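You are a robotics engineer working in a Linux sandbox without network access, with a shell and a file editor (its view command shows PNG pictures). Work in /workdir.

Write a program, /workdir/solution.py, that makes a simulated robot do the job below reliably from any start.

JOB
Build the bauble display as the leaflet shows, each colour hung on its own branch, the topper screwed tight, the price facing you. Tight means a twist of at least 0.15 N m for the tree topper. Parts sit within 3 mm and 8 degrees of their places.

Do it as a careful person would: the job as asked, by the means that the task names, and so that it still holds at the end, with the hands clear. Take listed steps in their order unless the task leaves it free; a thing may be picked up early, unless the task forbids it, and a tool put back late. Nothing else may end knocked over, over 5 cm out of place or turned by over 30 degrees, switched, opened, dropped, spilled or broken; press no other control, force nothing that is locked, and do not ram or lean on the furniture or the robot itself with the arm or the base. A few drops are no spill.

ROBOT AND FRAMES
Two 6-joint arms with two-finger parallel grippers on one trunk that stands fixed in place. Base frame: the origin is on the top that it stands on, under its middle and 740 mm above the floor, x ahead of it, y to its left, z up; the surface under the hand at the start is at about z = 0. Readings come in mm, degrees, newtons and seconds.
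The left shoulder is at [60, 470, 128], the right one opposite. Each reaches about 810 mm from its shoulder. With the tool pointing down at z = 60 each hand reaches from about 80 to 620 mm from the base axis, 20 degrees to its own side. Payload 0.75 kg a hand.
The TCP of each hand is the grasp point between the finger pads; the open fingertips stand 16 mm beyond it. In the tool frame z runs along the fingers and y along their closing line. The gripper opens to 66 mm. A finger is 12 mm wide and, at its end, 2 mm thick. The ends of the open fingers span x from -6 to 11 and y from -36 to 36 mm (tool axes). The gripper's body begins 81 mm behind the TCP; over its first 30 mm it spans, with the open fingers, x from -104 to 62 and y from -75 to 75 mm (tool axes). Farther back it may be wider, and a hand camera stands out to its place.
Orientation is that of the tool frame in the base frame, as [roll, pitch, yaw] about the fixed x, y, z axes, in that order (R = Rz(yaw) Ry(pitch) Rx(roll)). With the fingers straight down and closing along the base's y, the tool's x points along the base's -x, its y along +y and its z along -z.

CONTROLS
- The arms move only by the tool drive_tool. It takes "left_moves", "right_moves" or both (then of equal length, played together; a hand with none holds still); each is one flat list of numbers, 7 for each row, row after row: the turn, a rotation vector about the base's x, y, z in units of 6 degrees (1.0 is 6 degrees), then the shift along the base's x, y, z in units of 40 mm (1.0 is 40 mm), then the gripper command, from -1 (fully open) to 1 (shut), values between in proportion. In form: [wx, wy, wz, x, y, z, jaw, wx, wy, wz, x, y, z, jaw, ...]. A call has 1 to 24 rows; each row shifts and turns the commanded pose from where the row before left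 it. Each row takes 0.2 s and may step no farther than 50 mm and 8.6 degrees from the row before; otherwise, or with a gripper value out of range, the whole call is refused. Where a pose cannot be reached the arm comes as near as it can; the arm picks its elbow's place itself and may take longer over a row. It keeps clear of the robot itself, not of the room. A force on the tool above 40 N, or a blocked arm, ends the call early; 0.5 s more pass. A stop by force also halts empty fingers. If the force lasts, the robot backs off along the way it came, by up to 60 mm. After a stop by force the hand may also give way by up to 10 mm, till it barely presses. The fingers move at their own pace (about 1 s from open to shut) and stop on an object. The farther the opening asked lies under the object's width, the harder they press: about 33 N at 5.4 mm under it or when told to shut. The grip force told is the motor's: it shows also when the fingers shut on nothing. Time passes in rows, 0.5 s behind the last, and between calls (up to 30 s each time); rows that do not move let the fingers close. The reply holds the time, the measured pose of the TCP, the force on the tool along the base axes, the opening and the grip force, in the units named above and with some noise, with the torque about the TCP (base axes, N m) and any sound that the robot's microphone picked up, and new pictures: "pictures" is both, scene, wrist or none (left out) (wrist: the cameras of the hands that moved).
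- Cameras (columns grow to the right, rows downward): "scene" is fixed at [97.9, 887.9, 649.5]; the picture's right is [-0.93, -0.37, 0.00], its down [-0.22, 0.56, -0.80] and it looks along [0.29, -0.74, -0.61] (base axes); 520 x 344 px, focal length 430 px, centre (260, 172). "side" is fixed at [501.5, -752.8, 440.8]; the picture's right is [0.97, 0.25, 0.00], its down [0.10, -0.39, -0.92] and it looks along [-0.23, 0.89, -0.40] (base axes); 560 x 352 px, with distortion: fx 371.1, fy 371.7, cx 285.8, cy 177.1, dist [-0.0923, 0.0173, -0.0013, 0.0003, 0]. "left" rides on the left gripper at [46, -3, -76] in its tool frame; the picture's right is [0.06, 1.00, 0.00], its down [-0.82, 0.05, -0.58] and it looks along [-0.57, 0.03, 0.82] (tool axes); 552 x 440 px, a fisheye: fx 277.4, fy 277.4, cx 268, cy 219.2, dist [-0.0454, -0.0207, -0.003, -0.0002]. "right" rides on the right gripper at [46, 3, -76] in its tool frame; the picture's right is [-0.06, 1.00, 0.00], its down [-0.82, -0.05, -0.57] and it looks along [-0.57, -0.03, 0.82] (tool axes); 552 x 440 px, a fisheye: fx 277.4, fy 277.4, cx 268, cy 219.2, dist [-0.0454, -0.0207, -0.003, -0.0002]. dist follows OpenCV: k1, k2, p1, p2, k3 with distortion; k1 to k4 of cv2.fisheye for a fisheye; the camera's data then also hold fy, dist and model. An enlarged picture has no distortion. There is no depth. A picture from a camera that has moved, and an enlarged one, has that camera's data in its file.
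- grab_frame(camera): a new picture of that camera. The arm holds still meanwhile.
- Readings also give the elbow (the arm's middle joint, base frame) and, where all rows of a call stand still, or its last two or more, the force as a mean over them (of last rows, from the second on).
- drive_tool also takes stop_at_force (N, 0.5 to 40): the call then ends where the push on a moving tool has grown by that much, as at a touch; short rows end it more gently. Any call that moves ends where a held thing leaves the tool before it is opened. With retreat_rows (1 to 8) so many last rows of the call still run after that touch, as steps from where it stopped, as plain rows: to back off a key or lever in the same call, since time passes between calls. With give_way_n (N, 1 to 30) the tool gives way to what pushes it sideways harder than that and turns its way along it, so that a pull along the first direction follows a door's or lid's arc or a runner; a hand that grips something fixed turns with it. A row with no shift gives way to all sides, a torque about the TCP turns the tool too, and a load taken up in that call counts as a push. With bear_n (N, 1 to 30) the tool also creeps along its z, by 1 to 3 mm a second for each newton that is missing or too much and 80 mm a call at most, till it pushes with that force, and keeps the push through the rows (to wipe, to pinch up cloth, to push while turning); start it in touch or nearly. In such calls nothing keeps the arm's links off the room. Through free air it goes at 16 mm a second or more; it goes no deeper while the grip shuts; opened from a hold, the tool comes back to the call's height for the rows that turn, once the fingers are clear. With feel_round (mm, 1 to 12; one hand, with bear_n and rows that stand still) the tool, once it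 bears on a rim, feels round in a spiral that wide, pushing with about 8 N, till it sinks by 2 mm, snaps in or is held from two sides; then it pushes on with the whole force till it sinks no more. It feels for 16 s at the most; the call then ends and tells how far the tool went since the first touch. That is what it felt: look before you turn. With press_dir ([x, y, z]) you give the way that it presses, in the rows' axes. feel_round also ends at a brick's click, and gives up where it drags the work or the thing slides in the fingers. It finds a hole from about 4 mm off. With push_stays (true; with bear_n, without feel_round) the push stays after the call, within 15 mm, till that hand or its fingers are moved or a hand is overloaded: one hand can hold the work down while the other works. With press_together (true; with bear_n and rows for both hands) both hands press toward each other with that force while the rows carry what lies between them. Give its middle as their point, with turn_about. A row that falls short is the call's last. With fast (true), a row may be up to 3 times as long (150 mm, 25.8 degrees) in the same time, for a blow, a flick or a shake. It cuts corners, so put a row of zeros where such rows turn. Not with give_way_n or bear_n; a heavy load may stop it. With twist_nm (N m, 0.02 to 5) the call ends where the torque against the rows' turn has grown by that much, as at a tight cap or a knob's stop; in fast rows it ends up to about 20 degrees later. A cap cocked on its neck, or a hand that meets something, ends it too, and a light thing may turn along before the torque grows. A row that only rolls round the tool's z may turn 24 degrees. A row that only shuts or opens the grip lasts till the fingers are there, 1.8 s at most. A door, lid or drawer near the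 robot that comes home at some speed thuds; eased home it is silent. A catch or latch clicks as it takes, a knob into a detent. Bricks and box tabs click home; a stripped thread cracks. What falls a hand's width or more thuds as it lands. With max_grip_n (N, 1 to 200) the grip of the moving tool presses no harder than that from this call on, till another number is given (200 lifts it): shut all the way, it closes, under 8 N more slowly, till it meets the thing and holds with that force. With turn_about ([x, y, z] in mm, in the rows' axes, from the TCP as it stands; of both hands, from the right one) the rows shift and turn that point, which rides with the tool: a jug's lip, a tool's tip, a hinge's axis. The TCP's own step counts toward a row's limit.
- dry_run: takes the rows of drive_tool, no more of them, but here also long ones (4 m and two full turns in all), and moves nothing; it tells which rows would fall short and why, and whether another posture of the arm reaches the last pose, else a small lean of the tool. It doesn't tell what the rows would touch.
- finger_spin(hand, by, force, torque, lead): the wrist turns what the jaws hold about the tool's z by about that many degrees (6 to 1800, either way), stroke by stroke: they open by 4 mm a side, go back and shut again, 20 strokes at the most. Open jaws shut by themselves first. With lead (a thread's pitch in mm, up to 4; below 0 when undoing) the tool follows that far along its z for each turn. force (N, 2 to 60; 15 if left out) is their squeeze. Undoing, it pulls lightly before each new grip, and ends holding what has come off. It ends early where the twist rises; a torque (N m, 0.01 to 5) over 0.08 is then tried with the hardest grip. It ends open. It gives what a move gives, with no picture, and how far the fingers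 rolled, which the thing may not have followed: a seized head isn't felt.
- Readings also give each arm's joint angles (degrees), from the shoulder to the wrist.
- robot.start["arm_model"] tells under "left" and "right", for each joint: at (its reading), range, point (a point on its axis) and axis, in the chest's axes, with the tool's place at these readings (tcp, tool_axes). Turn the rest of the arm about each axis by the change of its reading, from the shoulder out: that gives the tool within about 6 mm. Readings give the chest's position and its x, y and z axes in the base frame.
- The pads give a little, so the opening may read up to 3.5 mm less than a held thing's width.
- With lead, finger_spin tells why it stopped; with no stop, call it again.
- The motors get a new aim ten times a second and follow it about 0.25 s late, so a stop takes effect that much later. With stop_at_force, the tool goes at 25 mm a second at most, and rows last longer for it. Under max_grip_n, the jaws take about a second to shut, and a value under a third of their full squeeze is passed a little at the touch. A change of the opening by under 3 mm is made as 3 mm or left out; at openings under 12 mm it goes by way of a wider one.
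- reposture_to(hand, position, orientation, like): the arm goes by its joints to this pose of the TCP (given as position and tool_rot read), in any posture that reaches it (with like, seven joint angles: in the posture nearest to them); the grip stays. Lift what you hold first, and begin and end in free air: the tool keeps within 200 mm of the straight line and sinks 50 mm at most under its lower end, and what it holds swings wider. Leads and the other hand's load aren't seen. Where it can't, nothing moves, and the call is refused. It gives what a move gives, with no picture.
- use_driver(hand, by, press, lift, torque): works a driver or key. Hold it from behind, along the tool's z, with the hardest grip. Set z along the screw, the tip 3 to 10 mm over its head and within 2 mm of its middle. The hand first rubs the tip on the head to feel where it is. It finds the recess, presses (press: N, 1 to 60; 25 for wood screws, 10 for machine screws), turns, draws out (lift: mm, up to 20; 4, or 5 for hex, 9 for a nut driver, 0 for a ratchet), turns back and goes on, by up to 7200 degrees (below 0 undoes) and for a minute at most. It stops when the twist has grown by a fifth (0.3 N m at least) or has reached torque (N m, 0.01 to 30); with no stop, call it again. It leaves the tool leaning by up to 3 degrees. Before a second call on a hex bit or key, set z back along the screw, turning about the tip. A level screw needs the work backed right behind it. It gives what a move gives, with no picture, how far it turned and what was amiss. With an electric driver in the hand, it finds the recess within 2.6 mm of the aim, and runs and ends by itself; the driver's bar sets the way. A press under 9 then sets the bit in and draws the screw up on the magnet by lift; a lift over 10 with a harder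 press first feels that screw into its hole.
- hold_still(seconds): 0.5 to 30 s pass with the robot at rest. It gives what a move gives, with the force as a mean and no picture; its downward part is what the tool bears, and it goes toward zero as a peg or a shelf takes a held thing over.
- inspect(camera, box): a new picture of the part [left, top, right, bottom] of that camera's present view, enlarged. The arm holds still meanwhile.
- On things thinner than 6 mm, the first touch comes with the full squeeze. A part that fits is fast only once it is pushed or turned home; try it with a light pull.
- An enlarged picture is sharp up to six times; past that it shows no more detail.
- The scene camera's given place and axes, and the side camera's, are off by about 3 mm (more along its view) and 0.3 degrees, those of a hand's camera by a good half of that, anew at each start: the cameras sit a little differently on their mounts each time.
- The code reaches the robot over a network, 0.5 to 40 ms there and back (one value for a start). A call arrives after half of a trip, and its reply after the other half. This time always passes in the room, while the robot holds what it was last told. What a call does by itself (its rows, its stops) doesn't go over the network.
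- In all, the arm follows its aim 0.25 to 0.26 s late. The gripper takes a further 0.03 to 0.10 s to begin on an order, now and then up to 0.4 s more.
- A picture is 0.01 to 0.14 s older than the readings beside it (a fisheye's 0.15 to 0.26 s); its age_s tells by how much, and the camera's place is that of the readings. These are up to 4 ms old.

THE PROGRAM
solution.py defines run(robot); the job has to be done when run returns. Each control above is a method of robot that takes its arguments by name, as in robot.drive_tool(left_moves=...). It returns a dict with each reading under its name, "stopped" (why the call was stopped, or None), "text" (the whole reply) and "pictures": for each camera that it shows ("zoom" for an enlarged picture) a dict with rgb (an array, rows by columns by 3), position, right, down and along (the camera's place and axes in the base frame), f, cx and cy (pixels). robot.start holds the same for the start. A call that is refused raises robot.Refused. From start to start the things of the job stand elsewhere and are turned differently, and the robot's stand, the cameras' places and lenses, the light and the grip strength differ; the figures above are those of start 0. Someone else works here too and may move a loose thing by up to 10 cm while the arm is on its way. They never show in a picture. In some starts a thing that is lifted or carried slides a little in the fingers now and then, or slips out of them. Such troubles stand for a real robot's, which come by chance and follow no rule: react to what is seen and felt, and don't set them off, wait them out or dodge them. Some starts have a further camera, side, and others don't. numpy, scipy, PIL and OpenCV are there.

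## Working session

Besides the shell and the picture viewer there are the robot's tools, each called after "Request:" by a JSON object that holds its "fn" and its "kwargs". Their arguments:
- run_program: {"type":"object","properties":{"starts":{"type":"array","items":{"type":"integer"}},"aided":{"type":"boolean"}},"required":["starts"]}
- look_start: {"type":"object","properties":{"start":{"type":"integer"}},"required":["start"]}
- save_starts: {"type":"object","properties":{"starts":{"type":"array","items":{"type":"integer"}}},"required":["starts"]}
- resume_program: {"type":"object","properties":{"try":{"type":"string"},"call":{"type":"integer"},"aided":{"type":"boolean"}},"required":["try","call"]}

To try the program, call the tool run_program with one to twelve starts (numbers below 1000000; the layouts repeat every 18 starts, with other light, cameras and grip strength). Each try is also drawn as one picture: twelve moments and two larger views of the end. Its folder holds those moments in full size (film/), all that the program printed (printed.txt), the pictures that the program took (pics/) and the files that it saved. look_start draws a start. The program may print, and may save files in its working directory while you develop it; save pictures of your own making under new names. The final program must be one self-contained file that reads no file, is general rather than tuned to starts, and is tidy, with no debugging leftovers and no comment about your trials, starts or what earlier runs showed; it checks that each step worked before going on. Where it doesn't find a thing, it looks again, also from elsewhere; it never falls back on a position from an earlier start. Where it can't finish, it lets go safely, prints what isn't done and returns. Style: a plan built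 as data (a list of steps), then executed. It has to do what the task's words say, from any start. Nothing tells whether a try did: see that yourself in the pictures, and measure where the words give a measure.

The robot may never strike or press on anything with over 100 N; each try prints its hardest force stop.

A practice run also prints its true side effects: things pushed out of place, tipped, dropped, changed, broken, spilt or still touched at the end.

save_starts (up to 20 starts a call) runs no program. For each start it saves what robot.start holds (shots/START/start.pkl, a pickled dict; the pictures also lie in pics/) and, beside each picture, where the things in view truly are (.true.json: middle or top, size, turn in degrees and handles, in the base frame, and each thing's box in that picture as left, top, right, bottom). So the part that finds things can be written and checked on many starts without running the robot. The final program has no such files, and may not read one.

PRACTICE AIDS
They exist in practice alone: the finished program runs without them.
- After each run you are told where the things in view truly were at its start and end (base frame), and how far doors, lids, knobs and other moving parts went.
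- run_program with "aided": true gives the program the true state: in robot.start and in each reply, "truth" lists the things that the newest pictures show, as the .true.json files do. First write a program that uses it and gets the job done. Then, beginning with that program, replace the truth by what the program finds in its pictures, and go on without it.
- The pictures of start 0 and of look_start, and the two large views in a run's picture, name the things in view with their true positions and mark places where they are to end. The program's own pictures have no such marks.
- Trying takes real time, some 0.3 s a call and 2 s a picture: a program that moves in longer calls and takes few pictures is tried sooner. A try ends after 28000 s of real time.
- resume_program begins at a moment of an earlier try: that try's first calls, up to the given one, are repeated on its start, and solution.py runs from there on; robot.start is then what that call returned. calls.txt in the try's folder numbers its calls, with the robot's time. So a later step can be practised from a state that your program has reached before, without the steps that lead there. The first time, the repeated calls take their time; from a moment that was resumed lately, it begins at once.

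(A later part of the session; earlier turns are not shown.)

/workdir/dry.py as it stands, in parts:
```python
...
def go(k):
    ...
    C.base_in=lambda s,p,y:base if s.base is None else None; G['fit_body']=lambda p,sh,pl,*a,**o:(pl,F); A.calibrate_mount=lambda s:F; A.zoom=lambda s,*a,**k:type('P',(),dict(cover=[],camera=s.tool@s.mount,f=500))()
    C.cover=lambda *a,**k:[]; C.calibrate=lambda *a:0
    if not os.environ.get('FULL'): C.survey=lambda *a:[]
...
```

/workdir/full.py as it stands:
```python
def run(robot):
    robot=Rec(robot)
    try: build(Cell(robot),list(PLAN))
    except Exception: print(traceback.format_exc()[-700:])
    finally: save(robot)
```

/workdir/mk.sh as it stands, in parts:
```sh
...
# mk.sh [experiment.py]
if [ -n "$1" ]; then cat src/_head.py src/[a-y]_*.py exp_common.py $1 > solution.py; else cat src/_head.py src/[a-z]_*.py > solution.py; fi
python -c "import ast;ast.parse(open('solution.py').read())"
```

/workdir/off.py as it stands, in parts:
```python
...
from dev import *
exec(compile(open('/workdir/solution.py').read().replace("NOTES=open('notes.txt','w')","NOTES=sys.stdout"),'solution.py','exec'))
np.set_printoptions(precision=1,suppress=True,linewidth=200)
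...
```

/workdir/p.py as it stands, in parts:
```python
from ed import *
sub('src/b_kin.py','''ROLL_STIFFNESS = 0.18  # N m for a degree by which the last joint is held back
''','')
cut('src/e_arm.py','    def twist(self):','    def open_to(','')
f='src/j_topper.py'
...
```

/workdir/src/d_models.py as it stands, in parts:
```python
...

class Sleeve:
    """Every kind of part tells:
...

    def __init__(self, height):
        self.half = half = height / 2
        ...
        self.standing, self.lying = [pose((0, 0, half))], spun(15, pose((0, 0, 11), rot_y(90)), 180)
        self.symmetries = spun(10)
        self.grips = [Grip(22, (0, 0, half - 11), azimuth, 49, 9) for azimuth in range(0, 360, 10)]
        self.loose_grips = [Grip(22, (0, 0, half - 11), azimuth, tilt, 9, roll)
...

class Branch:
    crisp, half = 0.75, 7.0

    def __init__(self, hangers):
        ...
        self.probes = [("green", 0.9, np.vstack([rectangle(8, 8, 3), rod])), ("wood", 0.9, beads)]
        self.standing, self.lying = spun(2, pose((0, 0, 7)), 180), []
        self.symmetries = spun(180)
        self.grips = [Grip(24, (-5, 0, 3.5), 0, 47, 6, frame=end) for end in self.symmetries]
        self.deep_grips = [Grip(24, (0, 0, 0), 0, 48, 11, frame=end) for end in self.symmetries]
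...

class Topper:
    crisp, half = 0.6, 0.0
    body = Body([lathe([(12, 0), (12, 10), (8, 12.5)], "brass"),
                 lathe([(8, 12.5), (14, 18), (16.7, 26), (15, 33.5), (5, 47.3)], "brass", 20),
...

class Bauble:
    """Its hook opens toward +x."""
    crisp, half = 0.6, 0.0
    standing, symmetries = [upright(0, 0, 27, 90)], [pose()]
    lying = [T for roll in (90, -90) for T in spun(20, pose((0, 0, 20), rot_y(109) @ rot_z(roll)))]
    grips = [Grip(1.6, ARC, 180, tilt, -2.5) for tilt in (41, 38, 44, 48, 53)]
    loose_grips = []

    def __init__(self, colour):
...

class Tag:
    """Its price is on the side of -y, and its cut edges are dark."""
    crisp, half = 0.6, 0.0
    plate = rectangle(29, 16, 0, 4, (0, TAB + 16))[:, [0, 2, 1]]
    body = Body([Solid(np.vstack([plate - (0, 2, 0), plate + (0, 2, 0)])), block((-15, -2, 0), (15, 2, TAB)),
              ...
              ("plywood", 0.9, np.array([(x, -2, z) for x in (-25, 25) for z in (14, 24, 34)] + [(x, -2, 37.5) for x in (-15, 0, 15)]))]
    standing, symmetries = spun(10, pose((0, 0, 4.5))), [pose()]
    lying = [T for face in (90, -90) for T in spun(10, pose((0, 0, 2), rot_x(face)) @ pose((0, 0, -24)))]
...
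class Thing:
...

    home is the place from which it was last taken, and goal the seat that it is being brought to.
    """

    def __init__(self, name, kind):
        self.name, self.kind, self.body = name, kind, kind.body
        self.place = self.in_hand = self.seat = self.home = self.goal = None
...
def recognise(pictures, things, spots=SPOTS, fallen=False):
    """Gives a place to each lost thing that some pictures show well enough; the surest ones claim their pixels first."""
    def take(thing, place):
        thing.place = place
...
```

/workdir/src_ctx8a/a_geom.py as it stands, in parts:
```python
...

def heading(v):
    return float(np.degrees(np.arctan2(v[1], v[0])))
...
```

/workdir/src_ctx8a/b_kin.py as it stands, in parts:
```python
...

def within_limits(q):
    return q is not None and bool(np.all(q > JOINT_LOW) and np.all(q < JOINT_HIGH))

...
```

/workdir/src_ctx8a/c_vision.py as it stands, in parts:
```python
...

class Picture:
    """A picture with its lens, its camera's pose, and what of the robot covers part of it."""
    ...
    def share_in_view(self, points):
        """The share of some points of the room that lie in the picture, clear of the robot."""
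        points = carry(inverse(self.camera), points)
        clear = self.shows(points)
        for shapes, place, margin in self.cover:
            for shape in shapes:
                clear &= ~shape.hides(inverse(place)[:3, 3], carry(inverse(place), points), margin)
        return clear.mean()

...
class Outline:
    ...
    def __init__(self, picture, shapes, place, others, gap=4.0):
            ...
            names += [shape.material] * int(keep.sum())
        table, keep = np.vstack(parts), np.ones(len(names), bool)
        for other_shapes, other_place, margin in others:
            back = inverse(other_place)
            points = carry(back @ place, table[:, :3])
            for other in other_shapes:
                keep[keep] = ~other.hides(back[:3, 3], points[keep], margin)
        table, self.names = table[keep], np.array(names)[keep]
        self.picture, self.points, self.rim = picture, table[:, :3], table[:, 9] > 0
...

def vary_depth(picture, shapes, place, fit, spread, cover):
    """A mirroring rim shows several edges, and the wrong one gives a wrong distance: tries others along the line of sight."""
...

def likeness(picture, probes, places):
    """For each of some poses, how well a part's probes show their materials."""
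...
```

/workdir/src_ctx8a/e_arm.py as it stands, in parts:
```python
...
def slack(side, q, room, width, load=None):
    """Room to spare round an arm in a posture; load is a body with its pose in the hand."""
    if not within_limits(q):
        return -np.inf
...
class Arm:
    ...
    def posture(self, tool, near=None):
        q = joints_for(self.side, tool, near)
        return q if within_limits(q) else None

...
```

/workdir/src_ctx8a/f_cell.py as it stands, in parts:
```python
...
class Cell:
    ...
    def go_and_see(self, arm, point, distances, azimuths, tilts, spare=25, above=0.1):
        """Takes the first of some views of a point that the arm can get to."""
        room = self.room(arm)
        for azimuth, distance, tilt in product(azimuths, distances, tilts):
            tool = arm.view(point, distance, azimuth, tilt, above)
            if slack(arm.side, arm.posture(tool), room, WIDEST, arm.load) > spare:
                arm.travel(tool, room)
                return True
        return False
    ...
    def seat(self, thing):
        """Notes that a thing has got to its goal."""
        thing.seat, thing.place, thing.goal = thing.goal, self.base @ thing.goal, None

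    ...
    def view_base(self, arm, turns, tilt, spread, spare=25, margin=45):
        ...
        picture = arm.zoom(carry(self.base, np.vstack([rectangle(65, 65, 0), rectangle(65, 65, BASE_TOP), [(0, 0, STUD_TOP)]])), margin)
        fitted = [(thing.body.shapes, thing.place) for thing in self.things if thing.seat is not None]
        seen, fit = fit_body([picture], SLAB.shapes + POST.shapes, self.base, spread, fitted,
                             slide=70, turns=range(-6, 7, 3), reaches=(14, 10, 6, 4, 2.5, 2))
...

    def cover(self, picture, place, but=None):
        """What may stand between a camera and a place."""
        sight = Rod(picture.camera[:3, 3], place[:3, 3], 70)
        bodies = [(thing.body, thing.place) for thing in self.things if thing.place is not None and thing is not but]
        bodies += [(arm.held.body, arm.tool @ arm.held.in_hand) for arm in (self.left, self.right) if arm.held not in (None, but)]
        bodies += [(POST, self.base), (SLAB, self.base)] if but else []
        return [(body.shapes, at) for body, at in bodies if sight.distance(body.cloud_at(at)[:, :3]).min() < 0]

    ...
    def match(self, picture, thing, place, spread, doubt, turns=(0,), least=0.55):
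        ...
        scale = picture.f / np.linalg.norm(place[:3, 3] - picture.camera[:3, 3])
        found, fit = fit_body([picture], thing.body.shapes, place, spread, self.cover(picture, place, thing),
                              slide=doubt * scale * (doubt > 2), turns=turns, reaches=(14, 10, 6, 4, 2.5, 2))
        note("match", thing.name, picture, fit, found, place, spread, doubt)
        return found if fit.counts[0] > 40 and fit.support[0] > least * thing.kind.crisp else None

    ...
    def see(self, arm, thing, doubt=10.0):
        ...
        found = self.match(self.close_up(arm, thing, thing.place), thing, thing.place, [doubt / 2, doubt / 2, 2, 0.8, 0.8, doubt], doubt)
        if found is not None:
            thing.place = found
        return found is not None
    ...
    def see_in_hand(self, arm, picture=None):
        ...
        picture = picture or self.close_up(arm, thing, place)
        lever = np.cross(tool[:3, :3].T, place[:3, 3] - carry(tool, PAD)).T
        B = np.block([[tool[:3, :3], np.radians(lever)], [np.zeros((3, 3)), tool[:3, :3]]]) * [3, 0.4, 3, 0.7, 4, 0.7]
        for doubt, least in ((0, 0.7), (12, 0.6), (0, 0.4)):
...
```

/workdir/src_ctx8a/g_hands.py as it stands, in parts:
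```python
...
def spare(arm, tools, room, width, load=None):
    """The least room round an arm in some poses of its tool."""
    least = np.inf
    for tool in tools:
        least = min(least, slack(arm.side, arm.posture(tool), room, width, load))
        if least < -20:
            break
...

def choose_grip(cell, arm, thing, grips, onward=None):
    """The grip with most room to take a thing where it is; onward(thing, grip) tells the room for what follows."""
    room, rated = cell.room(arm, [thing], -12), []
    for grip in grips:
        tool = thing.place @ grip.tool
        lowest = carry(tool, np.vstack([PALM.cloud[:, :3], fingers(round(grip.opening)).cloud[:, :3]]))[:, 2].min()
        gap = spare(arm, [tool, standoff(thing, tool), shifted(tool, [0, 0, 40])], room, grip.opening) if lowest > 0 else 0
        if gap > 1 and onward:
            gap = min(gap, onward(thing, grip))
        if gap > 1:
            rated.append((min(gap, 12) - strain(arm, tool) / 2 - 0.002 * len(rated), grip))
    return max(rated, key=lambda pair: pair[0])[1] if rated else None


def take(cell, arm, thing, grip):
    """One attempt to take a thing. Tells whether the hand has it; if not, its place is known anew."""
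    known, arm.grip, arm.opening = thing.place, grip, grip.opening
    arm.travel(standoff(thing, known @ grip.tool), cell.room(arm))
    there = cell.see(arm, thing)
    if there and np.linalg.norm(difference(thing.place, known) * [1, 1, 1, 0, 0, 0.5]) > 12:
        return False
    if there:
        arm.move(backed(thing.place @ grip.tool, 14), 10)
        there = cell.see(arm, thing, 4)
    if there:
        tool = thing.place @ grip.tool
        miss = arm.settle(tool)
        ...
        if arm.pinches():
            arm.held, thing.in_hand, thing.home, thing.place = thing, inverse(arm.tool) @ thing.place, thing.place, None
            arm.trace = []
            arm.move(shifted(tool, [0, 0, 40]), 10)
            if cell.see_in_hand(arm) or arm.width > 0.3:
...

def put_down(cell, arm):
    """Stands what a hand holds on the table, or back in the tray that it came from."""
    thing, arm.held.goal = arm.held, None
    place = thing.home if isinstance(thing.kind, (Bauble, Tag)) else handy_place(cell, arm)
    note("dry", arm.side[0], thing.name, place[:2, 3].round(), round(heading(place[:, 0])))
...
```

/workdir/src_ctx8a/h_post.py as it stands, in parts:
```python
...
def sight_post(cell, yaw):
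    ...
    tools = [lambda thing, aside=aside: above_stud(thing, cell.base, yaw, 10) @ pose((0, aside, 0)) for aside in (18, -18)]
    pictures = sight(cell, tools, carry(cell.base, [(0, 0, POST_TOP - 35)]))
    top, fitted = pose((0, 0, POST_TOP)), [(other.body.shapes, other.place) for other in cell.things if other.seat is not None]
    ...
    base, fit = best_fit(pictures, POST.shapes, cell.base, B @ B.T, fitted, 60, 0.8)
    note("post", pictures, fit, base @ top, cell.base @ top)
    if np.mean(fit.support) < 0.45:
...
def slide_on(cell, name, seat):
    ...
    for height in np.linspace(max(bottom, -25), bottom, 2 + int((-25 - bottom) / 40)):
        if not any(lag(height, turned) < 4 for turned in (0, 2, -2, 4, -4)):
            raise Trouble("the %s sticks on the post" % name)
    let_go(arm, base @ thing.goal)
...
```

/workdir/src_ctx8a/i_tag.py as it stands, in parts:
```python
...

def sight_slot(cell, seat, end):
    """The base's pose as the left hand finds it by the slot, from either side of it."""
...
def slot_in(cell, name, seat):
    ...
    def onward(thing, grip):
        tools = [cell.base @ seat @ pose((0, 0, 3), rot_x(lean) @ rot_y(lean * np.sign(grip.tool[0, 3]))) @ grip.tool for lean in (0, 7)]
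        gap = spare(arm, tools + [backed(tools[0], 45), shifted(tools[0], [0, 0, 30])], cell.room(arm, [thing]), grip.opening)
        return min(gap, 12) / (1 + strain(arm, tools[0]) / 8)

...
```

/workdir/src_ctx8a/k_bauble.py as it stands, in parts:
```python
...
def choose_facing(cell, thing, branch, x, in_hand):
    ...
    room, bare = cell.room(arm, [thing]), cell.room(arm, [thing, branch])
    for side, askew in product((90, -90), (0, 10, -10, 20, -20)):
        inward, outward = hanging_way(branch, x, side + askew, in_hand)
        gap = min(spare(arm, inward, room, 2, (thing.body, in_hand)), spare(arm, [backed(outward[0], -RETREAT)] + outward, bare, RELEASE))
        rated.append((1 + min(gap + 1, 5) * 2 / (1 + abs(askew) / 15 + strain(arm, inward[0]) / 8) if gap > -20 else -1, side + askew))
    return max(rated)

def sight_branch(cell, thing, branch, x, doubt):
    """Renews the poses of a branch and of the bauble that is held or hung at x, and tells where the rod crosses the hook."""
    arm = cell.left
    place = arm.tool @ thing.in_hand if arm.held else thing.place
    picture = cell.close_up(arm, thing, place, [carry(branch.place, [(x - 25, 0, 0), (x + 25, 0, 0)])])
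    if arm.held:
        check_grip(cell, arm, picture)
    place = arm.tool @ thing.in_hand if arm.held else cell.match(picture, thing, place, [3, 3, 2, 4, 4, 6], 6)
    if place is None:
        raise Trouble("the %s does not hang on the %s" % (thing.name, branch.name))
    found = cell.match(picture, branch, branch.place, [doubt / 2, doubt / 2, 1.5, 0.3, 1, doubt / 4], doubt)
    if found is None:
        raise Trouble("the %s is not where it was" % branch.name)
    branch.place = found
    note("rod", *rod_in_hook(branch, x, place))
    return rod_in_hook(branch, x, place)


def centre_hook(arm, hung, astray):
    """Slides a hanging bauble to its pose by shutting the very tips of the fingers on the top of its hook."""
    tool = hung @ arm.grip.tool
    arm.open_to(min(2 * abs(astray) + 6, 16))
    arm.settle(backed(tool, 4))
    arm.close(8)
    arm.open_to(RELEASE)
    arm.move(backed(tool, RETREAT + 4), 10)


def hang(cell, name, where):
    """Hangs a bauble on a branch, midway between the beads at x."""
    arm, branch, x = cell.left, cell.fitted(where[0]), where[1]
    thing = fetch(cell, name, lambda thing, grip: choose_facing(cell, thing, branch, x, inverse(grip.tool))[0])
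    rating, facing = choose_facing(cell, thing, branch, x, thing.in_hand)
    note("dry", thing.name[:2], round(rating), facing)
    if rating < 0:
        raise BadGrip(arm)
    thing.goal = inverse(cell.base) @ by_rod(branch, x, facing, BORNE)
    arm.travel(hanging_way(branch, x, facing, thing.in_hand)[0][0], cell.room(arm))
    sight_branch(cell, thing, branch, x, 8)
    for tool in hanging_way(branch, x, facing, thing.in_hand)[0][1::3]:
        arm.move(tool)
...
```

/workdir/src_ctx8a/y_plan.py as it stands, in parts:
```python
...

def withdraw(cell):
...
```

```bash
cd /workdir && sed -i 's/"NOTES=sys.stdout"/"NOTES=open(os.environ.get(\x27NOTES\x27,\x27\/dev\/null\x27),\x27w\x27)"/' off.py && sed -i '/note("score"/d' src/d_models.py && cat > t49.py <<'EOF'
import re,glob,sys,numpy as np
for f in sorted(glob.glob('runs/%s*/notes.txt'%sys.argv[1])):
    held=None; n=0; out=[]
    for l in open(f):
        m=re.match(r'(\d+) take (.*?) \[',l)
        if m: held=m[2]; k=0; n+=1; continue
        if 'mark' in l or ' down ' in l or ' tab ' in l or ' stud ' in l or ' hook ' in l: held=None
        m=re.match(r'(\d+) match (.*?) pic(\d+) sup (\S+) \[(.*)\]',l)
        if m and m[2]==held:
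            d=np.array(m[5].split(),float); k+=1
            if np.linalg.norm(d[:3])>(2.2 if 'bauble' not in held else 5) or np.linalg.norm(d[3:])>(4 if 'bauble' not in held else 7): out.append(f'   {m[1]} {held} look{k} pic{m[3]} {m[4]} {d}')
    print(f.split('/')[1],n,'takes',len(out)); print(*out[:5],sep='\n') if out else 0
EOF
python t49.py '03[2-5]'
```

```text
032_start1 14 takes 6
   192 longest branch look3 pic42 0.95/386 [-8.7  1.9  1.6 -0.3  0.3 -0.5]
   289 long branch look3 pic58 0.97/402 [-5.4 -0.3  1.2 -0.2  0.2 -0.5]
   308 long branch look3 pic62 0.86/327 [ 0.  -0.2 -2.4  0.1  0.1  0.1]
   387 short branch look3 pic74 0.95/385 [-7.  -1.5  0.7 -0.2  0.1 -0.4]
   434 short sleeve look1 pic82 0.80/129 [-0.2  2.   1.1 -0.3 -0.4 -0. ]
032_start13 0 takes 0
032_start16 4 takes 1
   164 longest branch look1 pic37 0.90/352 [ 0.1 -1.2 -3.7  0.4 -0.1 -0. ]
032_start4 12 takes 2
   175 longest branch look3 pic39 0.95/403 [-1.8 -2.1 -0.1 -0.1  0.3  0.5]
   279 long branch look3 pic55 0.98/399 [ 1.  -3.  -0.5  0.   0.3 -0. ]
033_start16 20 takes 4
   385 short branch look3 pic31 0.95/377 [ 1.6 -2.6 -0.1 -0.2  0.1  0.6]
   494 shortest branch look2 pic50 0.96/331 [-0.3 -0.  -2.4  0.1  0.2  0.1]
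   853 red bauble look3 pic94 0.60/135 [ 4.2 -2.  -4.1 -1.4 -2.7 -0. ]
   969 red bauble look3 pic116 0.57/124 [ 3.2 -1.7 -4.2 -1.  -1.9 -0. ]
034_start103 1 takes 0
034_start218 51 takes 20
   174 longest branch look3 pic39 0.94/399 [-12.2   2.5   1.1  -0.1   0.2  -0.7]
   291 long branch look3 pic59 0.97/389 [-12.8  -4.4   1.   -0.1   0.1  -0.4]
   391 short branch look3 pic76 0.96/386 [-11.6  -4.3   1.   -0.    0.1  -0.5]
   489 shortest branch look3 pic93 0.96/390 [-11.9  -3.4   0.9  -0.1   0.2  -0.4]
   537 topper look1 pic102 0.65/211 [-0.2  0.6  0.4  3.5  2.1 -0. ]
034_start327 1 takes 0
034_start439 23 takes 6
   210 longest branch look3 pic43 0.94/382 [ 3.3 -3.   1.4 -0.3  0.2  0.3]
   324 long branch look3 pic62 0.96/402 [ 3.3 -2.7  1.4 -0.1  0.1  0. ]
   335 long branch look1 pic64 0.96/321 [0.6 0.8 2.3 0.4 0.  0.2]
   420 short branch look3 pic78 0.97/388 [ 3.1 -0.7  0.7 -0.2  0.1  0. ]
   1290 blue bauble look1 pic222 0.32/189 [ 0.1 -6.1 -2.4 -5.   0.1  0.1]
034_start551 2 takes 1
   128 long sleeve look2 pic32 0.88/165 [ 0.1 -0.2 -2.5 -0.5 -0.4 -0. ]
034_start674 10 takes 1
   439 short branch look1 pic87 0.88/314 [ 0.8 -1.4  1.6 -0.4 -0.4 -0.2]
035_start218 0 takes 0
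```

```bash
cd /workdir && sed -n '/take long sleeve/,$p' runs/034_start551/notes.txt | cut -c1-130 | head -42; sed -n '/mark ready/,$p' runs/034_start103/notes.txt | cut -c1-130 | head -8
```

```text
120 take long sleeve [0.0 0.6 -1.0] 21.0
123 match long sleeve pic31 sup 0.96/171 [-0.5 0.3 1.9 0.7 -0.1 -0.1]
128 match long sleeve pic32 sup 0.88/165 [0.1 -0.2 -2.5 -0.5 -0.4 -0.0]
131 match long sleeve pic33 sup 0.88/171 [0.2 0.3 -0.1 -0.8 -0.4 0.0]
131 post pic32,33 sup 0.69/67,0.48/65 [-0.4 -0.9 0.4 0.1 0.1 0.0]
135 stud [-0.5 0.4 1.5] [0.1 0.6 -11.7] [15.4 -7.1 9.3]
136 down -25.0 0 [-0.0 -0.9 -0.4 -0.1 0.2 -0.0] [15.8 -7.9 7.5] None
137 down -62.8 0 [-2.2 0.8 25.5 -3.0 -2.4 0.7] [14.9 -2.2 21.6] None
138 down -62.8 2 [0.0 -0.2 3.3 -0.4 -0.4 0.2] [-7.2 3.3 -0.8] None
139 down -100.7 0 [0.6 0.3 2.0 -0.5 -0.0 0.5] [0.9 1.8 7.1] None
140 down -138.5 0 [-0.1 -0.7 1.7 -0.3 -0.1 0.1] [0.2 1.9 7.3] None
141 down -176.3 0 [0.0 -1.2 0.2 -0.2 -0.0 0.1] [1.1 0.7 6.7] None
142 down -214.2 0 [0.7 -1.3 3.9 -0.6 -0.1 0.3] [0.5 2.1 10.6] None
143 down -252.0 0 [1.6 -0.8 6.0 -1.3 0.2 0.6] [0.7 3.9 11.3] None
144 down -252.0 2 [1.5 -1.9 5.5 -0.8 0.1 0.8] [9.5 -2.4 -0.1] None
145 down -252.0 -2 [1.5 -1.7 5.4 -0.9 0.1 0.9] [-13.0 7.0 3.3] None
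146 down -252.0 4 [1.3 -1.8 4.7 -0.8 0.2 1.0] [11.9 -2.6 0.4] None
147 down -252.0 -4 [1.6 -1.7 4.8 -0.9 0.1 0.8] [-12.2 6.0 3.6] None
147 TROUBLE the long sleeve sticks on the post
165 base in sup 0.95/155 [354.6 152.8] -106.0
169 view base pic35 sup 0.46/287 [1.8 1.2 0.2 0.0 -0.0 -1.4]
172 base in sup 0.17/106 [420.1 -51.5] -74.6
175 view base pic37 sup 0.56/285 [2.1 0.2 -0.0 0.0 0.0 -1.3]
175 TROUBLE the long sleeve does not sit well in the left hand
176 base in sup 0.97/155 [354.4 150.9] -106.1
179 view base pic39 sup 0.47/294 [-0.4 1.0 0.3 0.0 -0.0 -0.0]
182 base in sup 0.20/85 [407.9 -12.2] -91.9
185 view base pic41 sup 0.55/285 [-0.1 -0.0 -0.1 0.0 0.1 -0.0]
188 base in sup 0.22/100 [548.0 114.9] -113.8
191 view base pic43 sup 0.49/272 [-0.0 0.4 0.0 0.0 -0.0 -0.0]
194 base in sup 0.23/86 [478.0 37.0] -136.8
194 TROUBLE the base is nowhere to be seen
195 base in sup 0.90/155 [354.6 152.7] -106.1
198 view base pic46 sup 0.47/295 [-0.5 1.0 0.2 0.0 0.0 -0.0]
201 base in sup 0.20/90 [406.2 -8.9] -150.0
204 view base pic48 sup 0.53/287 [-0.2 -0.1 -0.1 0.0 0.0 -0.0]
207 base in sup 0.23/111 [531.1 115.1] -125.3
210 view base pic50 sup 0.48/274 [0.1 0.3 0.1 -0.0 -0.0 -0.0]
213 base in sup 0.27/86 [477.2 35.0] -138.5
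213 TROUBLE the base is nowhere to be seen
214 base in sup 0.90/155 [354.6 152.9] -106.1
217 view base pic53 sup 0.46/295 [-0.4 1.1 0.2 0.0 0.0 -0.0]
66 == mark ready
70 match price tag pic24 sup 0.66/178 [-1.4 0.1 2.2 -0.1 -0.0 -0.0]
73 match price tag pic25 sup 0.56/182 [-0.1 -0.4 0.4 0.0 0.0 0.0]
78 take price tag [0.1 -0.9 -0.6] 2.8
81 match price tag pic26 sup 0.73/92 [0.2 0.2 1.4 2.1 0.3 0.4]
81 TROUBLE a place is out of the left hand's reach
82 base in sup 0.17/104 [216.9 138.3] -105.2
83 base in sup 0.79/131 [399.0 138.0] -73.0
```

```bash
cd /workdir && ls runs/034_start439/film | tr '\n' ' '; ls runs/034_start439/pics | tail -4; sed -n '/mark s14/,/mark s16/p' runs/034_start439/notes.txt | cut -c1-110 | grep -v "match"
```

```text
00_0s.png 01_47s.png 02_134s.png 03_212s.png 04_394s.png 05_601s.png 06_825s.png 07_1018s.png 08_1325s.png 09_1641s.png 10_1891s.png 11_1993s.png 993_zoom.json
993_zoom.png
997_zoom.json
997_zoom.png
full.py = whole PLAN (src/y_plan.py); pics.pkl now jpeg. t33.py = offline bauble feasibility. dry.py works on full.py
862 == mark s14
877 take red bauble [0.2 0.6 0.2] 1.1
880 dry re 8 90
887 rod 33.1 [15.3 35.7]
891 rod -0.7 [14.1 32.8]
896 hook [-0.4 1.6 -4.9]
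898 rod 0.3 [2.8 46.6]
899 hook [-0.2 -0.2 -0.3]
901 rod -0.4 [-0.2 48.0]
905 rod 0.3 [7.9 56.4]
906 == mark s15
920 take red bauble [0.3 0.7 0.1] 1.1
923 dry re 9 90
930 rod -33.3 [14.6 39.4]
934 rod 0.0 [16.9 39.6]
939 hook [-0.5 0.1 -0.9]
941 rod 0.5 [-0.3 47.4]
945 rod 0.6 [4.0 54.7]
946 == mark s16
```

```bash
cd /workdir && python - <<'EOF'
from ed import *
# geometry
sub('src/a_geom.py','''def heading(v):''','''def play(place, pivot, sizes):
    """The covariance of a pose that may shift along, and turn about, the axes of a pivot by some sizes."""
    R = pivot[:3, :3]
    B = np.block([[R, np.radians(np.cross(R.T, place[:3, 3] - pivot[:3, 3]).T)], [np.zeros((3, 3)), R]]) * sizes
    return B @ B.T


def heading(v):''')
sub('src/b_kin.py','''def within_limits(q):
    return q is not None and bool(np.all(q > JOINT_LOW) and np.all(q < JOINT_HIGH))''','''def to_limits(q):
    """The degrees that are left to the joint nearest to its limit."""
    return -np.inf if q is None else np.minimum(q - JOINT_LOW, JOINT_HIGH - q).min()''')
sub('src/e_arm.py','if not within_limits(q):','if to_limits(q) < 0:')
sub('src/e_arm.py','return q if within_limits(q) else None','return q if to_limits(q) > 0 else None')
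cut('src/c_vision.py','def vary_depth(','def likeness(','')
sub('src/c_vision.py','''        points = carry(inverse(self.camera), points)
        clear = self.shows(points)
        for shapes, place, margin in self.cover:
            for shape in shapes:
                clear &= ~shape.hides(inverse(place)[:3, 3], carry(inverse(place), points), margin)
        return clear.mean()''','''        points = carry(inverse(self.camera), points)
        return (self.shows(points) & in_sight(np.zeros(3), points, self.cover)).mean()''')
sub('src/c_vision.py','''class Picture:''','''def in_sight(eye, points, cover):
    """Which of some points an eye sees past some cover, given as (shapes, place, margin)."""
    clear = np.ones(len(points), bool)
    for shapes, place, margin in cover:
        back = inverse(place)
        there = carry(back, points)
        for shape in shapes:
            clear[clear] = ~shape.hides(carry(back, eye), there[clear], margin)
    return clear


class Picture:''')
sub('src/c_vision.py','''        table, keep = np.vstack(parts), np.ones(len(names), bool)
        for other_shapes, other_place, margin in others:
            back = inverse(other_place)
            points = carry(back @ place, table[:, :3])
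            for other in other_shapes:
                keep[keep] = ~other.hides(back[:3, 3], points[keep], margin)
''','''        table = np.vstack(parts)
        keep = in_sight(np.zeros(3), carry(place, table[:, :3]), others)
''')
f='src/f_cell.py'
sub(f,'''        """Takes the first of some views of a point that the arm can get to."""
        room = self.room(arm)
        for azimuth, distance, tilt in product(azimuths, distances, tilts):
            tool = arm.view(point, distance, azimuth, tilt, above)
            if slack(arm.side, arm.posture(tool), room, WIDEST, arm.load) > spare:
                arm.travel(tool, room)
''','''        """Takes the first of some views of a point that the arm can get to, and opens empty fingers out of the way."""
        room = self.room(arm)
        for azimuth, distance, tilt in product(azimuths, distances, tilts):
            tool = arm.view(point, distance, azimuth, tilt, above)
            if slack(arm.side, arm.posture(tool), room, WIDEST, arm.load) > spare:
                arm.travel(tool, room)
                if not arm.held and arm.opening < WIDEST:
                    arm.open_to(WIDEST)
''')
sub(f,'''        fitted = [(thing.body.shapes, thing.place) for thing in self.things if thing.seat is not None]
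        seen, fit = fit_body([picture], SLAB.shapes + POST.shapes, self.base, spread, fitted,''','''        cover = [(thing.body.shapes, thing.place) for thing in self.things if thing.seat is not None]
        cover += [(arm.held.body.shapes, arm.tool @ arm.held.in_hand)] if arm.held else []
        seen, fit = fit_body([picture], SLAB.shapes + POST.shapes, self.base, spread, cover,''')
sub(f,'''    def cover(self, picture, place, but=None):
        """What may stand between a camera and a place."""
        sight = Rod(picture.camera[:3, 3], place[:3, 3], 70)
        bodies = [(thing.body, thing.place) for thing in self.things if thing.place is not None and thing is not but]
        bodies += [(arm.held.body, arm.tool @ arm.held.in_hand) for arm in (self.left, self.right) if arm.held not in (None, but)]
        bodies += [(POST, self.base), (SLAB, self.base)] if but else []
''','''    def cover(self, camera, thing, place):
        """What may stand between a camera and a thing at some place."""
        sight = Rod(camera[:3, 3], place[:3, 3], 70)
        bodies = [(other.body, other.place) for other in self.things if other.place is not None and other is not thing]
        bodies += [(arm.held.body, arm.tool @ arm.held.in_hand) for arm in (self.left, self.right) if arm.held not in (None, thing)]
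        bodies += [(POST, self.base), (SLAB, self.base)]
''')
sub(f,'self.cover(picture, place, thing)','self.cover(picture.camera, thing, place)')
sub(f,'fit.counts[0] > 40','fit.counts[0] > 15')
cut(f,'        lever = np.cross','            if found is not None:\n                thing.in_hand','''        for slide, doubt, least in ((thing.kind.slide, 0, 0.9), (3, 0, 0.7), (3, 12, 0.6), (3, 0, 0.4)):
            found = self.match(picture, thing, place, play(place, tool @ pad, [slide, 0.4, slide, 0.8, 4, 0.8]), doubt, least=least)
''')
f='src/h_post.py'
cut(f,'    B = np.block','    note("post"','''    base, fit = best_fit(pictures, POST.shapes, cell.base, play(cell.base, cell.base @ top, [4, 4, 2, 0.4, 0.4, 0.5]), fitted, 60, 0.8)
''')
EOF
grep -n "within_limits" src/*.py *.py | grep -v solution; cat t46.py | head -40
```

```text
from off import *
for run in sys.argv[1:]:
  P,X=pics(run); M=X['matches']; L=log(run); S=pickle.load(open(f'runs/{run}/states.pkl','rb'))[0]['s12']['arms']['left']; n=0
  for k,m in enumerate(M[:-1]):
    if 'bauble' not in m[1] or np.ndim(m[4])!=1 or m[5]!=4 or np.ndim(M[k+1][4])!=2: continue
    n+=1
    if n>(7 if '218' in run else 10): break
    pic=P[m[0]]; kind=[x for nm,x,_ in KIT if nm==m[1]][0]
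    f0,fit=fit_body([pic],kind.body.shapes,m[3],[4,4,2,.8,.8,4],[],slide=20,reaches=(14,10,6,4,2.5,2)); place,fit=vary_depth(pic,kind.body.shapes,m[3],fit,[4,4,2,.8,.8,4],[])
    h=M[k+1]; call=P.raw[h[0]][4][4]
    tool0=forward('left',read_joints('left',L[call-3][2])+S['offsets']); pic=P[h[0]]; tool=pic.camera@inverse(S['mount'])
    grip=min(kind.grips,key=lambda g:np.linalg.norm(difference(place@g.tool,tool0)[3:])); pad=pose(PAD); ih=inverse(tool0)@place
    slip = difference(inverse(pad) @ ih @ grip.tool @ pad, pose()) * [1, 0, 1, 0, 1, 0]
    g = tool @ nudged(pad, slip) @ inverse(grip.tool @ pad)
    lever = np.cross(tool[:3, :3].T, g[:3, 3] - carry(tool, PAD)).T; s='%d %s'%(h[0],m[1][:2])
    for sp in ([3,.4,3,.7,4,.7],[.4,.4,.4,1,4,1]):
        B = np.block([[tool[:3, :3], np.radians(lever)], [np.zeros((3, 3)), tool[:3, :3]]]) * sp
        f0,fit=fit_body([pic],kind.body.shapes,g,B@B.T,[],reaches=(14,10,6,4,2.5,2)); f1,fit1=vary_depth(pic,kind.body.shapes,g,fit,B@B.T,[])
        D=inverse(g)@f1; s+=' | %.2f %.2f ball %s hook %s turn %s'%(fit.support[0],fit1.support[0],D[:3,3],carry(D,ARC)-ARC,turn_vector(D[:3,:3]))
    print(s)
```

```bash
cd /workdir && python - <<'EOF'
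from ed import *
f='src/d_models.py'
cut(f,'class Sleeve:','    def __init__(self, height):','''class Kind:
    """Every kind of part tells:

    body: its shapes.
    half: half the length of the post that it covers.
    probes: (material, share, points), where that share of the points shows the material from any side.
    crisp: the share of its outline that a picture may be expected to show.
    slide: how far a picture may move it in the hand without good reason.
    standing, lying: its poses at the origin as it is laid out, and as it may be after a fall.
    symmetries, flips: turns about its upright, and end over end, that leave it the same.
    grips, loose_grips: ways to hold it, for fitting it and for merely standing it elsewhere.
    """
    half, crisp, slide = 0.0, 0.6, 3.0
    lying, loose_grips = [], []
    symmetries, flips = [pose()], [pose()]


class Sleeve(Kind):
    crisp, symmetries, flips = 0.85, spun(10), [pose(), pose(R=rot_x(180))]

''')
sub(f,'        self.symmetries = spun(10)\n','')
sub(f,'''class Branch:
    crisp, half = 0.75, 7.0''','''class Branch(Kind):
    half, crisp, symmetries = 7.0, 0.75, spun(180)
    standing = spun(2, pose((0, 0, 7)), 180)''')
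sub(f,'''        self.standing, self.lying = spun(2, pose((0, 0, 7)), 180), []
        self.symmetries = spun(180)
''','')
sub(f,'''class Topper:
    crisp, half = 0.6, 0.0
''','class Topper(Kind):\n')
sub(f,'''class Bauble:
    """Its hook opens toward +x."""
    crisp, half = 0.6, 0.0
    standing, symmetries = [upright(0, 0, 27, 90)], [pose()]
''','''class Bauble(Kind):
    """Its hook opens toward +x."""
    slide, standing = 0.4, [upright(0, 0, 27, 90)]
''')
sub(f,'    loose_grips = []\n','',2)
sub(f,'''class Tag:
    """Its price is on the side of -y, and its cut edges are dark."""
    crisp, half = 0.6, 0.0
''','''class Tag(Kind):
    """Its price is on the side of -y, and its cut edges are dark."""
''')
sub(f,'standing, symmetries = spun(10, pose((0, 0, 4.5))), [pose()]','standing = spun(10, pose((0, 0, 4.5)))')
sub(f,'''    home is the place from which it was last taken, and goal the seat that it is being brought to.
''','''    home is the place where it last stood, goal the seat that it is being brought to, and
    tried lists the hand's poses in which it has been reached for.
''')
sub(f,'self.name, self.kind, self.body = name, kind, kind.body','self.name, self.kind, self.body, self.tried = name, kind, kind.body, []')

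f='src/g_hands.py'
sub(f,'''    """The least room round an arm in some poses of its tool."""
    least = np.inf
    for tool in tools:
        least = min(least, slack(arm.side, arm.posture(tool), room, width, load))
''','''    """The least room round an arm, and in its joints, in some poses of its tool."""
    least = np.inf
    for q in map(arm.posture, tools):
        least = min(least, slack(arm.side, q, room, width, load), 2 * to_limits(q) - 3)
''')
cut(f,'def choose_grip(','def take(','''def choose_grip(cell, arm, thing, grips, onward=None):
    """The best grip to take a thing where it is: with room, a clear view, and unlike those tried before.

    onward(thing, grip) tells the room for what follows.
    """
    room, rated = cell.room(arm, [thing], -12), []
    points = thing.body.cloud[np.linalg.norm(thing.body.cloud[:, :3], axis=1) < 60, :3]
    for flip, grip in product(thing.kind.flips, grips):
        place = thing.place @ flip
        tool = place @ grip.tool
        lowest = carry(tool, np.vstack([PALM.cloud[:, :3], fingers(round(grip.opening)).cloud[:, :3]]))[:, 2].min()
        gap = spare(arm, [tool, standoff(thing, tool), shifted(tool, [0, 0, 40])], room, grip.opening) if lowest > 0 else 0
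        if gap > 1 and onward:
            gap = min(gap, onward(thing, grip))
        if gap > 1:
            camera = backed(tool, 25) @ arm.mount
            view = in_sight(camera[:3, 3], carry(place, points), [(*part, 1.0) for part in cell.cover(camera, thing, place)]).mean()
            stale = sum(ramp(np.linalg.norm(difference(tool, tried)[3:]), 45, 0) for tried in thing.tried)
            rated.append((min(gap, 12) + 12 * view - 5 * stale - strain(arm, tool) / 2 - 0.002 * len(rated), grip, place))
    if not rated:
        return None
    _, grip, thing.place = max(rated, key=lambda entry: entry[0])
    return grip


''')
sub(f,'''        return False
    if there:
        arm.move(backed(thing.place @ grip.tool, 14), 10)''','''        return False
    thing.tried.append(arm.tool)
    if there:
        arm.move(backed(thing.place @ grip.tool, 14), 10)''')
EOF
```

```text
(no output)
```

```bash
cd /workdir && python - <<'EOF'
from ed import *
f='src/g_hands.py'
sub(f,'''            arm.held, thing.in_hand, thing.home, thing.place = thing, inverse(arm.tool) @ thing.place, thing.place, None
            arm.trace = []
''','''            thing.home = thing.place if thing.home is None else thing.home
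            arm.held, arm.trace, thing.in_hand, thing.place = thing, [], inverse(arm.tool) @ thing.place, None
''')
sub('src/d_models.py','home is the place where it last stood,','home is the place from which it was first taken,')
sub(f,'''            put_down(cell, arm)
            cell.park(cell.right)
''','''            put_down(cell, arm)
            cell.park(cell.right)
            thing.tried = []
''')
sub('src/f_cell.py','thing.seat, thing.place, thing.goal = thing.goal, self.base @ thing.goal, None','thing.seat, thing.place, thing.goal, thing.tried = thing.goal, self.base @ thing.goal, None, []')

f='src/i_tag.py'
cut(f,'def sight_slot','    pictures = sight','''def beside_slot(base, seat, end):
    """The tag's poses from which the hand that holds it by one end sees the slot, on either side."""
    return [base @ shifted(seat, [14 * end, aside, TAB + 14]) for aside in (-15, 10)]


def sight_slot(cell, seat, end):
    """The base's pose as the left hand finds it by the slot."""
    tools = [lambda thing, place=place: place @ inverse(thing.in_hand) for place in beside_slot(cell.base, seat, end)]
''')
cut(f,'        tools = [cell.base @ seat @ pose((0, 0, 3)','        return min(gap, 12)','''        end = np.sign(grip.tool[0, 3])
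        tools = [cell.base @ seat @ pose((0, 0, z), rot_x(tip) @ rot_y(tip * end)) @ grip.tool for z, tip in ((3, 0), (3, 7), (20, 7))]
        tools += [place @ grip.tool for place in beside_slot(cell.base, seat, end)]
        gap = spare(arm, tools + [backed(tools[0], 45)], cell.room(arm, [thing]), grip.opening)
''')

f='src/h_post.py'
sub(f,'''        if not any(lag(height, turned) < 4 for turned in (0, 2, -2, 4, -4)):
''','''        if not any(lag(height, turned) < allowed for turned, allowed in ((0, 4), (2, 4), (-2, 4), (0, 7), (4, 7), (-4, 7), (0, 12))):
''')

f='src/k_bauble.py'
sub(f,'''    for side, askew in product((90, -90), (0, 10, -10, 20, -20)):''','''    for side, askew in product((90, -90), (0, 4, -4)):''')
sub(f,'abs(askew) / 15','abs(askew) / 4')
cut(f,'def sight_branch(',None,'''def sight_branch(cell, thing, branch, x, doubt):
    """Renews the poses of a branch and of the held bauble, and tells where the rod crosses the hook."""
    arm = cell.left
    picture = cell.close_up(arm, thing, arm.tool @ thing.in_hand, [carry(branch.place, [(x - 25, 0, 0), (x + 25, 0, 0)])])
    check_grip(cell, arm, picture)
    found = cell.match(picture, branch, branch.place, [doubt / 2, doubt / 2, 1.5, 0.3, 1, doubt / 4], doubt)
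    if found is None:
        raise Trouble("the %s is not where it was" % branch.name)
    branch.place = found
    note("rod", *rod_in_hook(branch, x, arm.tool @ thing.in_hand))
    return rod_in_hook(branch, x, arm.tool @ thing.in_hand)


def sight_hung(cell, thing, branch, x, facing, doubt):
    """How far a bauble hangs from x along its branch, and how far it is turned from square to it; None where it isn't seen there."""
    picture = cell.close_up(cell.left, thing, by_rod(branch, x, facing, BORNE), [carry(branch.place, [(x - 25, 0, 0), (x + 25, 0, 0)])])
    found = cell.match(picture, branch, branch.place, [doubt / 2, doubt / 2, 1.5, 0.3, 1, doubt / 4], doubt)
    if found is None:
        return None
    branch.place = found
    thing.place = by_rod(branch, x, facing, BORNE)
    found = cell.match(picture, thing, thing.place, play(thing.place, branch.place @ pose((x, 0, ROD)), [4, 0.6, 0.6, 6, 3, 8]), 7)
    if found is not None:
        note("hung", rod_in_hook(branch, x, found)[0], turn_vector(thing.place[:3, :3].T @ found[:3, :3]), facing)
        return rod_in_hook(branch, x, found)[0], wrap(heading((inverse(branch.place) @ found)[:, 0]) - 90, 180)


def centre_hook(cell, thing, branch, x, facing):
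    """Sees that a bauble hangs square and midway between its beads; if not, shuts the very tips of the fingers on the top of its hook."""
    arm, facing = cell.left, 90 * np.sign(facing)
    for allowed in (2, 2, 2.4, 2.8, np.inf):
        seen = sight_hung(cell, thing, branch, x, facing, 3) or sight_hung(cell, thing, branch, x, facing, 8)
        if seen is None:
            raise Trouble("the %s does not hang on the %s" % (thing.name, branch.name))
        astray, askew = seen
        if abs(astray) < allowed and abs(askew) < 3 * allowed:
            return
        note("CENTRE", astray, askew)
        tool = by_rod(branch, x, facing, BORNE) @ arm.grip.tool
        arm.open_to(np.clip(2 * abs(astray) + 6, RELEASE, 16))
        arm.settle(backed(tool, 4))
        arm.close(8)
        arm.open_to(RELEASE)
        arm.move(backed(tool, RETREAT + 4), 10)


def leave_branch(cell, thing, branch, x, facing, way_out):
    """Sees that a bauble hangs well, and draws the hand out past the branch's free end."""
    cell.left.trace = [way_out]
    centre_hook(cell, thing, branch, x, facing)
    cell.left.move(way_out)
    cell.left.trace = []


def hang(cell, name, where):
    """Hangs a bauble on a branch, midway between the beads at x."""
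    arm, branch, x = cell.left, cell.fitted(where[0]), where[1]
    thing = fetch(cell, name, lambda thing, grip: choose_facing(cell, thing, branch, x, inverse(grip.tool))[0])
    rating, facing = choose_facing(cell, thing, branch, x, thing.in_hand)
    note("dry", thing.name[:2], round(rating), facing)
    if rating < 0:
        raise BadGrip(arm)
    thing.goal = inverse(cell.base) @ by_rod(branch, x, facing, BORNE)
    arm.travel(hanging_way(branch, x, facing, thing.in_hand)[0][0], cell.room(arm))
    sight_branch(cell, thing, branch, x, 8)
    for tool in hanging_way(branch, x, facing, thing.in_hand)[0][1::3]:
        arm.move(tool)
    sight_branch(cell, thing, branch, x, 3)
    arm.settle(by_rod(branch, x, facing, MOUTH) @ inverse(thing.in_hand))
    for allowed in np.linspace(0.7, 1.7, 6):
        miss = arm.settle(by_rod(branch, x, facing, INSIDE) @ inverse(thing.in_hand))
        note("hook", miss @ branch.place[:3, :3])
        astray, rod = sight_branch(cell, thing, branch, x, 2)
        if abs(astray) < allowed and np.abs(rod - INSIDE).max() < 1.3 + allowed:
            break
    else:
        raise Trouble("the %s's hook does not get over the rod" % name)
    way_out = hanging_way(branch, x, facing, thing.in_hand)[1][-1]
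    let_go(arm, by_rod(branch, x, facing, BORNE), RETREAT, RELEASE)
    leave_branch(cell, thing, branch, x, facing, way_out)
    cell.seat(thing)


def review(cell, name, where):
    """Goes and sees that a bauble still hangs in its place, and sets it right if not."""
    arm, branch, x = cell.left, cell.fitted(where[0]), where[1]
    hook = carry(branch.place, (x, 0, 0))
    thing = next((thing for thing in cell.things if thing.name == name and thing.seat is not None
                  and np.linalg.norm(carry(thing.place, ARC) - hook) < 25), None)
    if thing is None:
        return hang(cell, name, where)
    facing = 90 * np.sign(heading((inverse(branch.place) @ thing.place)[:, 0]))
    for turned in (15, -15, 35, -35):
        if cell.go_and_see(arm, hook - (0, 0, 20), (170, 200, 240), [heading(-thing.place[:, 0]) + turned], (20, 10, 30), 20, 0.2):
            seen = sight_hung(cell, thing, branch, x, facing, 8)
            if seen:
                break
    else:
        thing.seat, thing.goal = None, thing.seat
        raise Trouble("the %s is not seen on the %s" % (name, branch.name))
    note("REVIEW", name, x, *seen)
''')
EOF
```

```text
(no output)
```

```bash
cd /workdir && python - <<'EOF'
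from ed import *
f='src/k_bauble.py'
sub(f,'for allowed in (2, 2, 2.4, 2.8, np.inf):','for allowed in (2, 2, 2.4, 2.8):')
sub(f,'''        arm.move(backed(tool, RETREAT + 4), 10)
''','''        arm.move(backed(tool, RETREAT + 4), 10)
    raise Trouble("the %s does not hang midway between its beads" % thing.name)
''')
f='src/y_plan.py'
cut(f,'] + [\n','def withdraw','''] + [
    Step(words % (colour, branch, x), action, colour + " bauble", (branch, side * x))
    for words, action in [("hang a %s bauble on the %s, %d mm from the post", hang),
                          ("see that a %s bauble still hangs on the %s, %d mm from the post", review)]
    for colour, branch, x in [("red", "longest branch", 65), ("red", "longest branch", 122), ("gold", "long branch", 98),
                              ("blue", "short branch", 74), ("pink", "shortest branch", 50)]
    for side in (1, -1)
]


''')
sub(f,'def recover(cell, trouble):','def recover(cell, troubles):')
sub(f,'''    if cell.left.held and isinstance(trouble, BadGrip):
        put_down(cell, cell.left)
''','''    if cell.left.held and (isinstance(troubles[-1], BadGrip) or len(troubles) > 1):
        put_down(cell, cell.left)
''')
cut(f,'    trouble = None\n','def stand_clear','''    troubles = []
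    while len(troubles) < 6:
        try:
            if not (troubles and recover(cell, troubles)):
                step.action(cell, step.part, step.where)
            return
        except (Trouble, cell.robot.Refused) as error:
            troubles.append(error)
            print("%s: %s" % (step.words, error))
            note("TROUBLE", str(error))
    raise Trouble("it has gone wrong too often")


''')
sub(f,'for step in steps[:1]:','for step in steps:')
open('src/z_run.py','w').write('''

def run(robot):
    build(Cell(robot), list(PLAN))
''')
open('exp_common.py','a').write('''_ND=[0]
_print=print
def print(*a,**k):
    if a and a[0]=='Not done:':
        _ND[0]+=1
        if _ND[0]>1: return
    _print(*a,**k)
''')
sub('dry.py',"C.cover=lambda *a,**k:[]; ","")
EOF
./mk.sh full.py; export OMP_NUM_THREADS=1 OPENBLAS_NUM_THREADS=1; timeout 570 python dry.py 13 2 7 11 | cut -c1-420
```

```text
13 calls 625 rows 3047 94s r longest branch [ 170. -200.] 80 | r long branch [ 170. -200.] 80 | r shortest branch [ 320. -200.] -60 | re 7 90 | re 7 90 | re 9 90 | re 10 90 | go 10 -90 | go 10 -90 | bl 10 -90 | bl 10 -90 | pi 10 90 | pi 10 90
2 calls 638 rows 3050 98s r longest branch [ 170. -170.] 80 | r long branch [ 320. -200.] 120 | r short branch [ 320. -200.] 120 | r shortest branch [ 230. -170.] 60 | re 7 90 | re 7 90 | re 10 90 | re 10 90 | go 10 -90 | go 10 -90 | bl 10 90 | bl 10 90 | pi 10 -90 | pi 10 -90
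7 calls 646 rows 3111 104s r longest branch [ 170. -200.] 80 | r long branch [ 170. -200.] 80 | r short branch [ 320. -200.] 120 | r shortest branch [ 320. -200.] 120 | re 7 90 | re 6 90 | re 9 90 | re 9 90 | go 10 -90 | go 10 -90 | bl 10 90 | bl 9 90 | pi 10 -90 | pi 10 -90
11 calls 583 rows 2735 84s r longest branch [ 170. -170.] 80 | r long branch [ 260. -200.] 120 | re 7 90 | re 7 90 | re 10 90 | re 10 90 | go 9 -90 | go 10 -90 | bl 10 -90 | bl 10 -90 | pi 10 -90 | pi 10 -90
```

```bash
cd /workdir && export OMP_NUM_THREADS=1 OPENBLAS_NUM_THREADS=1; python dry.py 0 1 3 4 5 6 8 9 10 12 14 15 16 17 > dry.out 2>&1; sed -E 's/r (longest|long|short|shortest) branch [^|]*\| //g' dry.out | cut -c1-260
```

```text
Still running in the background as job /tmp/bash_jobs.1000/10872230034c (pid 3293).
```

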